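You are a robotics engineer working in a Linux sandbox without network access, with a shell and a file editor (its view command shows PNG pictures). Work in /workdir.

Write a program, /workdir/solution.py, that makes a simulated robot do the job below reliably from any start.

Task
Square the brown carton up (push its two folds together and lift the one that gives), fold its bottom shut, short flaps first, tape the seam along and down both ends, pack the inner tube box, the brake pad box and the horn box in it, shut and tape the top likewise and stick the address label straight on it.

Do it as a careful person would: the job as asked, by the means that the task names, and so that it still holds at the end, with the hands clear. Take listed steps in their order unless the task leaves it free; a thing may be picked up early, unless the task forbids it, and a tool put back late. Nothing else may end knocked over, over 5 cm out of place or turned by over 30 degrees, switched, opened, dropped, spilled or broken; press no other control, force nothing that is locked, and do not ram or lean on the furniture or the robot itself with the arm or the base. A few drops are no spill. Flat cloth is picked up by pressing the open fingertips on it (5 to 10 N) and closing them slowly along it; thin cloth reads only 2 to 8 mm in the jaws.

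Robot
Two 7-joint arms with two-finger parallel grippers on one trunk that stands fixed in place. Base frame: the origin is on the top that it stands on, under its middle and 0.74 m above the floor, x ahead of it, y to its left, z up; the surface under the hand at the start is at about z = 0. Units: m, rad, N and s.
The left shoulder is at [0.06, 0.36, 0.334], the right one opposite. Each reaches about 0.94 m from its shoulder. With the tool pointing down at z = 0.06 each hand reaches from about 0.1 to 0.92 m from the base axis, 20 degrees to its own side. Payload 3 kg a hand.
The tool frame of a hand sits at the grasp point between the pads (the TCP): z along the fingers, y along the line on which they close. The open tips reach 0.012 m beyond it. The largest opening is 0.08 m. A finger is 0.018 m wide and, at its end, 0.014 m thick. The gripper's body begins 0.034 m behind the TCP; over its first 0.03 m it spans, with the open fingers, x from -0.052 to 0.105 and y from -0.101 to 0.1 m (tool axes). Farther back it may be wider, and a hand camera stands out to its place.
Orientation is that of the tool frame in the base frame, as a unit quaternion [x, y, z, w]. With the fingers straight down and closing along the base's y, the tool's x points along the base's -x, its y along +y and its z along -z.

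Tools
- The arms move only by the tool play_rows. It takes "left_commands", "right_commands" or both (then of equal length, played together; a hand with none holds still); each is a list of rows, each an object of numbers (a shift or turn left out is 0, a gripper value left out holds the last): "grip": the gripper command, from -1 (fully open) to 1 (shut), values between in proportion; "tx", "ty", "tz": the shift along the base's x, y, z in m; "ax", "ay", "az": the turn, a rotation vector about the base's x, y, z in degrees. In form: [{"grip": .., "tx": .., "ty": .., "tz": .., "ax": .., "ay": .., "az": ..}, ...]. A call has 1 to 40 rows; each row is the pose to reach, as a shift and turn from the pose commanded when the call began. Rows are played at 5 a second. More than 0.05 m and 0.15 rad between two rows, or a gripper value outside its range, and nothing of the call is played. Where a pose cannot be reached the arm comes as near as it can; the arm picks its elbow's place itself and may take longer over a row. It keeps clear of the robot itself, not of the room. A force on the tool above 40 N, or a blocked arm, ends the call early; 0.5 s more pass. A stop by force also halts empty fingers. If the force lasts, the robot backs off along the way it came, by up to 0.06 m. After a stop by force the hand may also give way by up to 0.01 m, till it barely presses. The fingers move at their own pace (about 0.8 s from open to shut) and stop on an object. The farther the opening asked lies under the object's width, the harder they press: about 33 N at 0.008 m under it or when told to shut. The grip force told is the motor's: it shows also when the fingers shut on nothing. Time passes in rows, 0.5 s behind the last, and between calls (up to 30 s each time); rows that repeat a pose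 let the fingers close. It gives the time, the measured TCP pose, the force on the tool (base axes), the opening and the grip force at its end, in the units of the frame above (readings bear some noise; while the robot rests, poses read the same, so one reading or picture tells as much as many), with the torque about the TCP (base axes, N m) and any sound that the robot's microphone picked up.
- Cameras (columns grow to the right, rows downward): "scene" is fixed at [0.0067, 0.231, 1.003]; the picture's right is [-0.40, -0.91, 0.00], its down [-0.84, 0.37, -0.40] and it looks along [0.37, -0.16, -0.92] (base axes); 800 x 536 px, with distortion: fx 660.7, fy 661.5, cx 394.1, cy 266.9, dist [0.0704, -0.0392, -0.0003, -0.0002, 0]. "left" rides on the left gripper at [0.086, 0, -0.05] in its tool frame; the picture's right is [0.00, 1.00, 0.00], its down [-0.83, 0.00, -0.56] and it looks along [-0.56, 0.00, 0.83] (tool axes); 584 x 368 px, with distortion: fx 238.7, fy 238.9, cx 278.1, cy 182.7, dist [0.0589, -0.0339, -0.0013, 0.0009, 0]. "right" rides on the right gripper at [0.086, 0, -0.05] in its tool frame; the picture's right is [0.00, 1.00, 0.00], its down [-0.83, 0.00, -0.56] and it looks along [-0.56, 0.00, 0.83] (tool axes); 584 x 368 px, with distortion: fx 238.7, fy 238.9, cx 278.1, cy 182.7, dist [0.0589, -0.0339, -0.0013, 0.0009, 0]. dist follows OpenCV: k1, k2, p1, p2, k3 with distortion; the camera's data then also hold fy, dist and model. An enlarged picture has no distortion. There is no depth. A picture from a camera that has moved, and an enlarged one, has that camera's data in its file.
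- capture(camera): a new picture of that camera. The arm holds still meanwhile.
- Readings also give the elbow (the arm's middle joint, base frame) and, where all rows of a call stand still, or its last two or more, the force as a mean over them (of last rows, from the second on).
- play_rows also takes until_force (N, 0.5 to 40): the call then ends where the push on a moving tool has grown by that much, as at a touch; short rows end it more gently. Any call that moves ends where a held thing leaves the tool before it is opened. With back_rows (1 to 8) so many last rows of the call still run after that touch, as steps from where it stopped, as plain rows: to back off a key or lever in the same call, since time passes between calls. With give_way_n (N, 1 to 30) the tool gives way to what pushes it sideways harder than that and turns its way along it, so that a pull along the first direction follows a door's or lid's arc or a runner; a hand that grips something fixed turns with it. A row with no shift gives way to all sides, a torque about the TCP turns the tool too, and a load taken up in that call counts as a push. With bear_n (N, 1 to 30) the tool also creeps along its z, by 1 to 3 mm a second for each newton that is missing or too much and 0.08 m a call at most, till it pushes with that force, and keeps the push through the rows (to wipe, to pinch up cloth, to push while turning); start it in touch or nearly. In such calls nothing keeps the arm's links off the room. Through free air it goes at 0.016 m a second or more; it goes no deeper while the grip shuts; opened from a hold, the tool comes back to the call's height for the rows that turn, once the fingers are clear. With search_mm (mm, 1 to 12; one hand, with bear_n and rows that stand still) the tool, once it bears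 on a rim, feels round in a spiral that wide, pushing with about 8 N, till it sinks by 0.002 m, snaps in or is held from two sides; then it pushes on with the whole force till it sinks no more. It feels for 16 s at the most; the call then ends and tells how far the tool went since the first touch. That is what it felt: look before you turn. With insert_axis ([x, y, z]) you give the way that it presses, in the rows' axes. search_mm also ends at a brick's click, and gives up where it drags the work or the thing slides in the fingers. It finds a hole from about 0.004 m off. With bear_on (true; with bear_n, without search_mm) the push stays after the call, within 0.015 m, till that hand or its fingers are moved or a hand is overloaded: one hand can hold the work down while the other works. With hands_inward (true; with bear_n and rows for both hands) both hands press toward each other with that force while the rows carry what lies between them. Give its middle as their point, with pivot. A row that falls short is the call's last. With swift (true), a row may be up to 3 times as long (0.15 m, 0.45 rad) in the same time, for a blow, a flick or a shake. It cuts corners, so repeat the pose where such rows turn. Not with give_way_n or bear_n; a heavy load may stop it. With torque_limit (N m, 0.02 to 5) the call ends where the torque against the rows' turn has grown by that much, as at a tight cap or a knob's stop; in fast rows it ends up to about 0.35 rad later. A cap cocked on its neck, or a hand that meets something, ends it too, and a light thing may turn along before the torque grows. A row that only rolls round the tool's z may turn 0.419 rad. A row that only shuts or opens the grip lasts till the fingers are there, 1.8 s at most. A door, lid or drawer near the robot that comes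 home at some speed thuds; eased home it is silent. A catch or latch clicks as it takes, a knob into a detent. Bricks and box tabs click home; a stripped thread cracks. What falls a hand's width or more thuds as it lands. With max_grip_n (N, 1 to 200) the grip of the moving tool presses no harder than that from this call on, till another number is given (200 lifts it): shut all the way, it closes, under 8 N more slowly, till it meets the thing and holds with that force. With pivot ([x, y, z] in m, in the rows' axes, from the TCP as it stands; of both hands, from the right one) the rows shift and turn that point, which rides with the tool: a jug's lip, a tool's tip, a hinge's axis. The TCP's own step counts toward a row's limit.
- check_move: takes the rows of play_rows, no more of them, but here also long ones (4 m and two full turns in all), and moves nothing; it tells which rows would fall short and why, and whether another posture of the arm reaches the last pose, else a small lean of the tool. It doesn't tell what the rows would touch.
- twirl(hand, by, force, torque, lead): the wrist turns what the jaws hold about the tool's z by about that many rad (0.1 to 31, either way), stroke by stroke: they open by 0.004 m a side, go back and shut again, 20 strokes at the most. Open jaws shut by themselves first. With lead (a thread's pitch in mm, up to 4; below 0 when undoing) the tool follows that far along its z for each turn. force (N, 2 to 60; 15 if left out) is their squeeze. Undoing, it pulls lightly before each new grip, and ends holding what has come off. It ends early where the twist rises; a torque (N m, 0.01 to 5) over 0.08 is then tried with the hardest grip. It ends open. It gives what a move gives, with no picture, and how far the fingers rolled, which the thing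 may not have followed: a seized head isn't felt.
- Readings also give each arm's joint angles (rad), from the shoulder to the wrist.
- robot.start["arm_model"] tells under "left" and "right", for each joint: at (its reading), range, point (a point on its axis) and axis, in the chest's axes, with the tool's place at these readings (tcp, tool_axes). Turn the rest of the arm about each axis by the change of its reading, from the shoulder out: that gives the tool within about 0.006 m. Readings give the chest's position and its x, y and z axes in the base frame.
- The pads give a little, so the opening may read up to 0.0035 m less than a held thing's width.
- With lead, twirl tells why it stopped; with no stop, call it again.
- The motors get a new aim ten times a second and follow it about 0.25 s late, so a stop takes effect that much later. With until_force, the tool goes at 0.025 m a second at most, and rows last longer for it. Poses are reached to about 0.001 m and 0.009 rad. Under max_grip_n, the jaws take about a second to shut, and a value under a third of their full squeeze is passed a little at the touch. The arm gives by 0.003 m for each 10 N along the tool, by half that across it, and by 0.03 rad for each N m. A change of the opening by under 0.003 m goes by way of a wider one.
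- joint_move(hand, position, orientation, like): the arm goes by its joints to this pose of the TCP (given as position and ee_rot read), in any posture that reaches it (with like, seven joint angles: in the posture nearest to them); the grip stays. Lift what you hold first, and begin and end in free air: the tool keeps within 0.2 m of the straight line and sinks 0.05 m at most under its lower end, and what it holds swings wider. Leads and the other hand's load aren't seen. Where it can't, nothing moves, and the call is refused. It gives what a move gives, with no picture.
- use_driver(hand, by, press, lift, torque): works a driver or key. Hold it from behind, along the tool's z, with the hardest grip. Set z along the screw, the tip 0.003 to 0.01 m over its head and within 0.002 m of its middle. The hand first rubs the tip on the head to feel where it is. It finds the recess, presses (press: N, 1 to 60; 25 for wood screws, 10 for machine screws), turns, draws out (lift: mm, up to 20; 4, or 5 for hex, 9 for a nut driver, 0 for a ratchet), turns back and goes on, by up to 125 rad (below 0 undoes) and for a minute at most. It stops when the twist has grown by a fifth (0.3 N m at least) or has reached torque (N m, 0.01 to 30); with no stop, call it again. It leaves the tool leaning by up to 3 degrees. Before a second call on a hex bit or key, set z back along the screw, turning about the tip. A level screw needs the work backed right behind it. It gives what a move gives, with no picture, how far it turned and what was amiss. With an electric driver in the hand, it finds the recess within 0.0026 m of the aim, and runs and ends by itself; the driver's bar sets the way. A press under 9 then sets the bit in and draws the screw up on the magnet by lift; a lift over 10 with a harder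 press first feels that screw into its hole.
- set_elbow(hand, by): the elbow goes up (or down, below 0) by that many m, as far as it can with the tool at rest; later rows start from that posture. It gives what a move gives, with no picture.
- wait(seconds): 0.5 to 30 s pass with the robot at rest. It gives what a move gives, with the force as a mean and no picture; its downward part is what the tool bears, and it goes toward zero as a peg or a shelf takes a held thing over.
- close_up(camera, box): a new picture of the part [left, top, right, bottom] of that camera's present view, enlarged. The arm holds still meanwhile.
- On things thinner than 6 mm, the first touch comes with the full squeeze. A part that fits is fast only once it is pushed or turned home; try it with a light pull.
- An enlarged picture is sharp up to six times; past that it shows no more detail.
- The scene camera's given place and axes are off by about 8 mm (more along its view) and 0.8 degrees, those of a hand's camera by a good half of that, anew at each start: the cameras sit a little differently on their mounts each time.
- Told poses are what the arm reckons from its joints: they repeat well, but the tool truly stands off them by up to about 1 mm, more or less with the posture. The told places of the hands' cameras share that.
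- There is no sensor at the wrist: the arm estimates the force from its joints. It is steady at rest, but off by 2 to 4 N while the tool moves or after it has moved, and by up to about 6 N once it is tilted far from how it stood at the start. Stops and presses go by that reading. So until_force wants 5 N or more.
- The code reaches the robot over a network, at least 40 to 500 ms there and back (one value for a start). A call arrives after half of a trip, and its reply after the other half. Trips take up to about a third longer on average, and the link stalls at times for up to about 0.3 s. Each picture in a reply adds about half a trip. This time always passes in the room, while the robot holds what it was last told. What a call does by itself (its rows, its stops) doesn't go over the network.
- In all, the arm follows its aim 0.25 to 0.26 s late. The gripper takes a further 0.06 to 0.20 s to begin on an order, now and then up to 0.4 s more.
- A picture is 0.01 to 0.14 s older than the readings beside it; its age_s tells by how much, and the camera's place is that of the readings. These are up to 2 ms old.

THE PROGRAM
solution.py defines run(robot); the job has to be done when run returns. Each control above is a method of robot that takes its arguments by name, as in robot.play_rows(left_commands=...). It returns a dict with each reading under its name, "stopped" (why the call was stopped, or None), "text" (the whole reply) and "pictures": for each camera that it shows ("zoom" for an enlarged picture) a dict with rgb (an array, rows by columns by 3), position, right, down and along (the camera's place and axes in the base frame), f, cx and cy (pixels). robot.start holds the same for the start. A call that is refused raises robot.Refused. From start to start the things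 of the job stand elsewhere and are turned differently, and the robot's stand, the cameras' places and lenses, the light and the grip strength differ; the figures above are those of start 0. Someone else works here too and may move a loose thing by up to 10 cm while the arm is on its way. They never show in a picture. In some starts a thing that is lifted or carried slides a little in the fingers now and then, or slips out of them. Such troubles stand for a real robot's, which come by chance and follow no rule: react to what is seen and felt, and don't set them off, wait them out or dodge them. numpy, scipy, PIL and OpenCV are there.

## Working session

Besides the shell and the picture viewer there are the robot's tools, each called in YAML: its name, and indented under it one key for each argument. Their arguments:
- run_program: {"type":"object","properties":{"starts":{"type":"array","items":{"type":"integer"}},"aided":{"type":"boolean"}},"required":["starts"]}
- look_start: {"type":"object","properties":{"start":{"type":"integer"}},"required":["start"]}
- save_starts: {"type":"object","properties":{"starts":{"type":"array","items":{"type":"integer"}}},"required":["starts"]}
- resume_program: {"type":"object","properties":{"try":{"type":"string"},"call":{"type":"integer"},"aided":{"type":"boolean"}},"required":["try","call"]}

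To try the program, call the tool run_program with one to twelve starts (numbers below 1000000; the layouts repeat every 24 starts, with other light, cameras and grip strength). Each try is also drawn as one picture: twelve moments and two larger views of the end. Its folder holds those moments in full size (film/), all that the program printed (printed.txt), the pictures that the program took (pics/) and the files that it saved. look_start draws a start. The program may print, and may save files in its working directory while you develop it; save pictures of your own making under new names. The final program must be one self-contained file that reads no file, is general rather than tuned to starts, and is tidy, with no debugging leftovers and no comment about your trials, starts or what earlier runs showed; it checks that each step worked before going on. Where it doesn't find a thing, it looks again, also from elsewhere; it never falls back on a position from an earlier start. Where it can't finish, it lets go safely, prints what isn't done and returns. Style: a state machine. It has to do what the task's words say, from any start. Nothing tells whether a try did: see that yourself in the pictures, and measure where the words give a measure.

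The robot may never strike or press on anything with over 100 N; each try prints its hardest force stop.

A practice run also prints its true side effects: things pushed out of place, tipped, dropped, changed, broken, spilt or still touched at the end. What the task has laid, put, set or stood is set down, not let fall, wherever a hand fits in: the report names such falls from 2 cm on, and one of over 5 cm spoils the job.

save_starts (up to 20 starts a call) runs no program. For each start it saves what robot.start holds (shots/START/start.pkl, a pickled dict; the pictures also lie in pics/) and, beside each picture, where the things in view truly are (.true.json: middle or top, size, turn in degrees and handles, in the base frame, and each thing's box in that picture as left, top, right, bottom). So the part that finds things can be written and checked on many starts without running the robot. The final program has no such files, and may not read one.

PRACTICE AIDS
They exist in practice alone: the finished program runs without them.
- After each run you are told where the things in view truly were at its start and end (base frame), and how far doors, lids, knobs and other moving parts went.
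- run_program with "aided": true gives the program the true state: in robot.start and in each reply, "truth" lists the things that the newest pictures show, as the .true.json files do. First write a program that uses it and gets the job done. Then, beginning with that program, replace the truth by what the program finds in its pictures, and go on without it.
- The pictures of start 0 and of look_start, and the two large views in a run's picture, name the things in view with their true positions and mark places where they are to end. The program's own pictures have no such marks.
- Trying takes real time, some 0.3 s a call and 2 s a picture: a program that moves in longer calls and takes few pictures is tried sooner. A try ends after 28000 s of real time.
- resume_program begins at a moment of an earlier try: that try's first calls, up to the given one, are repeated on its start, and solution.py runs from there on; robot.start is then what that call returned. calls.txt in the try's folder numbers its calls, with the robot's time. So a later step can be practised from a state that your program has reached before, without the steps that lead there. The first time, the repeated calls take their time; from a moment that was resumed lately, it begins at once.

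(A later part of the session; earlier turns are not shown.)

```bash
cd /workdir; ls; wc -l src/*.py; cat b.sh; cat mk.sh
```

```text
__pycache__
b.sh
build.sh
dev
mk.sh
pics
runs
shots
solution.py
src
start0
tmp
   158 src/core.py
   151 src/dev.py
    32 src/devbase.py
   275 src/eye.py
   611 src/job.py
   232 src/kin.py
   199 src/look.py
   231 src/nav.py
   339 src/plans.py
   139 src/things.py
  2367 total
#!/bin/sh
# usage: ./b.sh 'python overrides' [RUN CALL]   (dev build; with RUN CALL embeds that saved state)
cd /workdir; cat src/core.py src/kin.py src/nav.py src/eye.py src/things.py src/look.py src/plans.py src/job.py src/dev.py > solution.py
echo "$1" >> solution.py
[ -n "$2" ] && python3 - "$2" "$3" >> solution.py <<'P'
import sys,pickle,zlib,base64
S=pickle.load(open('/workdir/runs/%s/states.pkl'%sys.argv[1],'rb')); n=int(sys.argv[2])
print('RESUME=%r'%base64.b64encode(zlib.compress(pickle.dumps((n,*S[n])))).decode())
P
exit 0
#!/bin/sh
# usage: ./mk.sh files...  -> solution.py
cd /workdir && cat "$@" > solution.py
```

```bash
cd /workdir; cat src/core.py src/kin.py
```

```text
import collections
import contextlib
import copy
import itertools
import math

import cv2
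import numpy as np
from scipy.ndimage import map_coordinates
from scipy.spatial.transform import Rotation as Rot

X, Y, Z = np.eye(3)
HANDS = ("left", "right")
OPEN, SHUT = -1.0, 1.0
rad = math.radians


def vec(*a):
    return np.array(a, float)


def unit(v):
    v = np.asarray(v, float)
    return v / np.linalg.norm(v)


def turn(axis, angle):
    return Rot.from_rotvec(unit(axis) * angle).as_matrix()


def rotvec(R):
    return Rot.from_matrix(R).as_rotvec()


def tool(z, x):
    """Tool axes with the fingers along z and the camera's side toward x."""
    z = unit(z)
    x = unit(np.asarray(x, float) - z * np.dot(x, z))
    return np.column_stack([x, np.cross(z, x), z])


def lean(side, tilt, x):
    """Axes of a tool that points down and leans by tilt degrees toward side."""
    return tool(-Z * math.cos(rad(tilt)) - side * math.sin(rad(tilt)), x)


def heading(degrees):
    return vec(math.cos(rad(degrees)), math.sin(rad(degrees)), 0)


def gap(width):
    """The gripper command for this opening."""
    return float(np.clip(1 - width / 0.04, -1, 1))


class Pose:
    def __init__(self, p, R, grip=None):
        self.p, self.R, self.grip = np.array(p, float), np.array(R, float), grip

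    def moved(self, d, grip=None):
        return Pose(self.p + d, self.R, grip)

    def on(self, p, R):
        """This pose, given in the frame (p, R), in the base frame."""
        return Pose(p + R @ self.p, R @ self.R, self.grip)

    def toward(self, other, t):
        R = Rot.from_rotvec(rotvec(other.R @ self.R.T) * t).as_matrix() @ self.R
        return Pose(self.p + (other.p - self.p) * t, R, other.grip)


CAM_AT = vec(0.086, 0, -0.05)
CAM_AXES = Rot.from_matrix(np.array([[0, 1, 0], [-0.827, 0, -0.5622], [-0.5622, 0, 0.827]]).T).as_matrix()


def view_pose(target, side, tilt, distance, high=0):
    """The tool pose from which the hand's camera sees target, high degrees above the picture's middle.

    The camera stands off the vertical through target by tilt degrees toward side.
    """
    along, right = lean(side, tilt + high, side)[:, 2], np.cross(side, Z)
    R = np.column_stack([right, np.cross(along, right), along]) @ CAM_AXES.T
    return Pose(target - distance * lean(side, tilt, side)[:, 2] - R @ CAM_AT, R)


class Arms:
    """Both arms, commanded by poses in the base frame."""

    def __init__(self, robot):
        self.robot = robot
        self.reply = robot.start
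        self.heard = ""
        self.aim = {h: self.pose(h) for h in HANDS}

    def pose(self, hand):
        return Pose(self.reply[hand + "_position"], Rot.from_quat(self.reply[hand + "_ee_rot"]).as_matrix())

    def force(self, hand):
        return np.array(self.reply[hand + "_wrist_force"])

    def width(self, hand):
        return self.reply[hand + "_width"]

    def joints(self, hand):
        return np.array(self.reply[hand + "_joint angles"])

    def sync(self, *hands):
        for h in hands or HANDS:
            self.aim[h] = self.pose(h)

    def rows(self, hand, poses):
        start, out = self.aim[hand], []
        for q in poses:
            row = dict(zip(("tx", "ty", "tz"), map(float, q.p - start.p)))
            row.update(zip(("ax", "ay", "az"), map(float, np.degrees(rotvec(q.R @ start.R.T)))))
            if q.grip is not None:
                row["grip"] = float(q.grip)
            out.append(row)
        return out

    def play(self, paths, **options):
        """Play one pose a row; gives why it stopped, or None."""
        count = len(next(iter(paths.values())))
        for i in range(0, count, 40):
            args = {h + "_commands": self.rows(h, p[i:i + 40]) for h, p in paths.items()}
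            self.reply = self.robot.play_rows(**args, **options)
            self.heard += str(self.reply.get("heard", ""))
            if self.reply["stopped"]:
                self.sync()
                return self.reply["stopped"]
            short = [key for key in self.reply if "out of reach" in key]
            if short:
                self.sync(*paths)
                return short[0]
            for h, p in paths.items():
                self.aim[h] = p[i:i + 40][-1]
        return None

    def move(self, step=0.04, spin=0.13, hold=0, left=None, right=None, **options):
        """Go through waypoints on straight lines, both hands in step."""
        ways = {h: w if isinstance(w, list) else [w] for h, w in (("left", left), ("right", right)) if w is not None}
        paths = dense({h: [self.aim[h]] + w for h, w in ways.items()}, step, spin)
        paths = {h: p[1:] + p[-1:] * hold for h, p in paths.items()}
        return self.play(paths, **options)

    def grip(self, hand, value, **options):
        return self.play({hand: [self.aim[hand].moved(0, value)]}, **options)

    def wait(self, seconds):
        self.reply = self.robot.wait(seconds=seconds)

    def swing(self, hand, pose, like=None):
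        args = dict(hand=hand, position=pose.p.tolist(), orientation=Rot.from_matrix(pose.R).as_quat().tolist())
        if like is not None:
            args["like"] = [float(a) for a in like]
        self.reply = self.robot.joint_move(**args)
        self.aim[hand] = self.pose(hand) if self.reply["stopped"] else Pose(pose.p, pose.R)
        return self.reply["stopped"]


# Arm geometry. Joint readings are mapped onto the usual link frames of the arm.
SHOULDER = {"left": vec(0.06, 0.36, 0.334), "right": vec(0.06, -0.36, 0.334)}
UPPER, FORE, CRANK, WRIST, HAND = 0.316, 0.384, 0.0825, 0.088, 0.2072
JOINT_LO = vec(-2.862, -1.728, -2.862, 0.105, -2.862, -0.2, -3.648)
JOINT_HI = vec(2.862, 1.728, 2.862, 3.037, 2.862, 3.124, 2.077)
PARKED = vec(-0.42, -0.3, 0, 2.18, 0, 1.26, -0.42)
MIRROR, FLIP = np.diag([1.0, -1.0, 1.0]), np.diag([-1.0, 1.0, -1.0])


def _rot(axis, q):
    c, s = np.cos(q), np.sin(q)
    R = np.zeros(np.shape(q) + (3, 3))
    i, j = (axis + 1) % 3, (axis + 2) % 3
    R[..., axis, axis] = 1
    R[..., i, i], R[..., i, j], R[..., j, i], R[..., j, j] = c, -s, s, c
    return R


def links(q):
    """Origin and axes of the right arm's seven links and of its tool, from the shoulder, for q (..., 7)."""
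    o = np.zeros(q.shape[:-1] + (3,))
    R1 = _rot(2, q[..., 0])
    R2 = R1 @ _rot(1, q[..., 1])
    R3 = R2 @ _rot(2, q[..., 2])
    elbow = R3 @ vec(CRANK, 0, UPPER)
    R4 = R3 @ _rot(1, q[..., 3])
    wrist = elbow + R4 @ vec(-CRANK, 0, FORE)
    R5 = R4 @ _rot(2, q[..., 4])
    R6 = R5 @ _rot(1, q[..., 5] - math.pi)
    flange = wrist + R6 @ vec(WRIST, 0, 0)
    R7 = R6 @ _rot(2, -q[..., 6]) @ FLIP
    return [(o, R1), (o, R2), (o, R3), (elbow, R4), (wrist, R5), (wrist, R6), (flange + R7[..., 2] * HAND, R7)]


def as_right(hand, pose):
    """A tool pose from the shoulder; the left arm's is mirrored so that one model serves both."""
    p, R = pose.p - SHOULDER[hand], pose.R
    return (MIRROR @ p, MIRROR @ R @ MIRROR) if hand == "left" else (p, R)


def forward(hand, q):
    p, R = links(np.asarray(q, float))[-1]
    if hand == "left":
        p, R = MIRROR @ p, MIRROR @ R @ MIRROR
    return Pose(p + SHOULDER[hand], R)


def follow(hand, q, poses):
    """The joints (len(poses), n, 7) along a tool path from n start postures, moving the joints least."""
    out = []
    for pose in poses:
        p, R = as_right(hand, pose)
        for _ in range(3):
            L = links(q)
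            tcp, axes = L[-1]
            spin = np.stack([M[..., k] for (_, M), k in zip(L, (2, 1, 2, 1, 2, 1, 2))], -2)
            arms = tcp[:, None] - np.stack([o for o, _ in L], -2)
            J = np.concatenate([np.cross(spin, arms), spin], -1)
            error = np.concatenate([p - tcp, 0.5 * np.cross(axes, R[None], axis=1).sum(-1)], -1)
            step = np.linalg.solve(J.swapaxes(1, 2) @ J + 1e-5 * np.eye(6), error[..., None])
            q = q + np.clip((J @ step)[..., 0], -0.4, 0.4)
        lost = np.linalg.norm(links(q)[-1][0] - p, axis=-1) > 0.002
        q = np.where(lost[:, None], JOINT_HI + 1, q)
        out.append(q)
    return np.array(out)


def postures(hand, pose, spacing=0.04):
    """The joint solutions (n, 7) for a tool pose, sampled along the last joint."""
    p, R = as_right(hand, pose)
    q7 = np.arange(JOINT_LO[6], JOINT_HI[6], spacing)
    R6 = R @ FLIP @ _rot(2, q7)
    wrist = p - HAND * R[:, 2] - WRIST * R6[..., 0]
    la, lb = math.hypot(CRANK, UPPER), math.hypot(CRANK, FORE)
    out = []
    with np.errstate(invalid="ignore"):
        q4 = math.atan2(CRANK, UPPER) + math.atan2(CRANK, FORE) + np.arccos(
            (np.sum(wrist ** 2, -1) - la ** 2 - lb ** 2) / (2 * la * lb))
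        v4 = _rot(1, -q4) @ vec(CRANK, 0, UPPER) + vec(-CRANK, 0, FORE)
        v6 = np.einsum("nij,ni->nj", R6, wrist)
        mid, half = np.arctan2(-v6[:, 0], v6[:, 2]), np.arccos(v4[:, 2] / np.hypot(v6[:, 0], v6[:, 2]))
        for b in (mid + half, mid - half):
            w = np.einsum("nij,nj->ni", _rot(1, b), v6)
            q5 = np.arctan2(0, v4[:, 0]) - np.arctan2(w[:, 1], w[:, 0])
            R3 = R6 @ _rot(1, -b) @ _rot(2, -q5) @ _rot(1, -q4)
            for s in (1, -1):
                q = np.stack([np.arctan2(s * R3[:, 1, 2], s * R3[:, 0, 2]), s * np.arccos(np.clip(R3[:, 2, 2], -1, 1)),
                              np.arctan2(s * R3[:, 2, 1], -s * R3[:, 2, 0]), q4, q5, b + math.pi, q7], -1)
                out.append(JOINT_LO + (q - JOINT_LO) % (2 * math.pi))
    out = np.concatenate(out)
    return out[np.all(out <= JOINT_HI, -1)]


# Balls (x, y, z, radius) that cover the links; keyed by the link's number, -1 is the base and 6 the hand.
BALLS = {
    -1: [(-0.085, 0, -0.28, 0.088), (-0.025, 0, -0.3, 0.1), (0, 0, -0.25, 0.074), (0, 0, -0.19, 0.07)],
    0: [(0, 0, -0.11, 0.07), (0, 0.068, 0, 0.07), (0, -0.068, 0, 0.07)],
    2: [(0, 0, 0.09, 0.07), (0, 0, 0.16, 0.062), (0, 0, 0.22, 0.062), (0.04, 0, 0.28, 0.07),
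        (CRANK, 0.055, UPPER, 0.06), (CRANK, -0.055, UPPER, 0.06)],
    3: [(-0.05, 0, 0.04, 0.068), (-CRANK, 0, 0.11, 0.06), (-CRANK, 0, 0.17, 0.058)],
    4: [(0, 0.05, -0.16, 0.04), (0, 0.075, -0.11, 0.038), (0, 0.08, -0.06, 0.04), (0, 0.07, 0, 0.055)],
    5: [(0, 0, 0, 0.052), (0.045, 0, 0, 0.05), (WRIST, 0, 0.04, 0.047), (WRIST, 0, -0.02, 0.047),
        (WRIST, 0, -0.07, 0.047)],
    6: [(0, y, z, 0.025) for y in (-0.082, -0.04, 0, 0.04, 0.082) for z in (-0.055, -0.09)]
    + [(0.092, 0, -0.067, 0.025), (0.055, 0, -0.085, 0.012), (-0.04, 0, -0.064, 0.024),
       (-0.06, 0.06, -0.125, 0.022), (-0.06, -0.06, -0.125, 0.022)],
}
FINGER_BALLS = [(0, y, 0, 0.014) for y in (-0.047, 0, 0.047)]
POLE = np.array([(0.018 - 0.2 * z, 0, z, 0.022) for z in np.arange(0.09, 1.0, 0.035)]
                + [(x, 0, 0.06, 0.045) for x in (-0.05, 0, 0.05)])


def balls(hand, q, load=()):
    """Centres (..., n, 3), radii and link numbers of an arm's balls; those of a load count as link 7."""
    L, centres, radii, owner = links(q), [], [], []
    for k, group in list(BALLS.items()) + ([(7, load)] if len(load) else []):
        b = np.array(group, float)
        if hand == "left" and k == 7:
            b[:, 1] *= -1
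        o, R = L[min(k, 6)] if k >= 0 else (L[0][0], np.eye(3))
        centres.append(o[..., None, :] + b[:, :3] @ R.swapaxes(-1, -2))
        radii.append(b[:, 3])
        owner.append(np.full(len(b), k))
    centres = np.concatenate(centres, -2)
    if hand == "left":
        centres = centres @ MIRROR
    return centres + SHOULDER[hand], np.concatenate(radii), np.concatenate(owner)


def ball_gap(a, ra, b, rb):
    square = (a * a).sum(-1)[..., None] + (b * b).sum(-1)[..., None, :] - 2 * a @ b.swapaxes(-1, -2)
    return (np.sqrt(np.maximum(square, 0)) - ra[:, None] - rb).min((-1, -2))


class Block:
    """A box in the room: its middle, its axes and its size."""

    def __init__(self, p, R, size):
        self.p, self.R, self.size = np.array(p, float), np.array(R, float), np.array(size, float)

    def at(self, *local):
        return self.p + self.R @ vec(*local)

    def distance(self, points):
        d = np.abs((points - self.p) @ self.R) - self.size / 2
        return np.linalg.norm(np.maximum(d, 0), axis=-1) + np.minimum(d.max(-1), 0)


def _skin(lo, hi, spacing=0.02):
    grid = np.stack(np.meshgrid(*[np.linspace(a, b, 2 + int((b - a) / spacing)) for a, b in zip(lo, hi)]), -1)
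    grid = grid.reshape(-1, 3)
    return grid[((grid == lo) | (grid == hi)).any(1)]


HAND_PARTS = np.array([((-0.02, -0.103, -0.112), (0.02, 0.103, -0.034)),
                       ((-0.052, -0.018, -0.083), (-0.02, 0.018, -0.045)),
                       ((0.075, -0.018, -0.085), (0.11, 0.018, -0.05))])
HAND_SKIN = np.concatenate([_skin(lo, hi) for lo, hi in HAND_PARTS])
FINGER_SKIN = _skin((-0.009, 0, -0.03), (0.009, 0.014, 0.012))


def hand_room(poses, blocks, touching=()):
    """The room between the hand and the things along a path; the fingers may touch the things named."""
    body = np.array([q.p + HAND_SKIN @ q.R.T for q in poses])
    fingers = []
    for q in poses:
        finger = FINGER_SKIN + Y * (0.04 if q.grip is None else 0.02 * (1 - q.grip))
        fingers.append(q.p + np.concatenate([finger, finger @ MIRROR]) @ q.R.T)
    whole = np.concatenate([body, fingers], 1)
    room = {"hand at table": body[..., 2].min()}
    for name, block in blocks.items():
        room["hand at " + name] = block.distance(body if name in touching else whole).min()
    return room


def hands_apart(plan):
    """The least room between the two hands' bodies at the waypoints of a plan."""
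    if len(plan) < 2:
        return 1.0
    points = np.array([(a.p + HAND_SKIN @ a.R.T - b.p) @ b.R for a, b in zip(*plan.values())])
    return min(Block((lo + hi) / 2, np.eye(3), hi - lo).distance(points).min() for lo, hi in HAND_PARTS)


def clearances(hand, q, blocks, others=None, load=(), free=False):
    """How much room (m) postures q (..., 7) leave, by kind; a joint's distance to its stop counts at 0.2 m/rad."""
    c, r, k = balls(hand, q, load)

    def pair(one, two):
        return ball_gap(c[..., one, :], r[one], c[..., two, :], r[two])

    moving, arm = k > 0, (k > 0) & (k < 6)
    room = {"joints": 0.2 * np.minimum(q - JOINT_LO, JOINT_HI - q).min(-1),
            "self": np.minimum(np.minimum(pair(k >= 4, k <= 0), pair(k >= 6, (k == 2) | (k == 3))) - 0.01,
                               pair(k >= 6, k == 4) + 0.015),
            "pole": ball_gap(c[..., moving, :], r[moving], POLE[:, :3], POLE[:, 3]),
            "table": (c[..., arm, 2] - r[arm]).min(-1) - 0.02,
            "wall": (0.74 - c[..., 0] - r).min(-1)}
    coarse = moving if free else arm
    for name, block in blocks.items():
        room[name] = (block.distance(c[..., coarse, :]) - r[coarse]).min(-1)
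    if others is not None:
        room["other arm"] = ball_gap(c[..., moving, :], r[moving], *others) - 0.01
    return room


def least(room):
    return np.min(list(room.values()), 0)


def stride(a, b, step=0.04, spin=0.13):
    """How many steps lie between two poses."""
    return max(np.linalg.norm(a.p - b.p) / step, np.linalg.norm(rotvec(b.R @ a.R.T)) / spin)


def dense(plan, step=0.04, spin=0.13):
    """Tool paths cut into short steps, the same number for both hands."""
    out = {h: [ways[0]] for h, ways in plan.items()}
    for i in range(1, max(map(len, plan.values()))):
        legs = {h: (out[h][-1], ways[min(i, len(ways) - 1)]) for h, ways in plan.items()}
        n = max(1, math.ceil(max(stride(a, b, step, spin) for a, b in legs.values()) - 1e-6))
        for h, (a, b) in legs.items():
            out[h] += [a.toward(b, (k + 1) / n) for k in range(n)]
    return out


def arms_apart(left, right, loads):
    """The room between the arms in these postures; what is left between the hands themselves does not count."""
    (a, ra, ka), (b, rb, kb) = balls("left", left, loads["left"]), balls("right", right, loads["right"])
    return np.minimum(ball_gap(a[..., (ka > 0) & (ka != 6), :], ra[(ka > 0) & (ka != 6)], b, rb),
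                      ball_gap(a[..., ka == 6, :], ra[ka == 6], b[..., kb != 6, :], rb[kb != 6])) - 0.01
```

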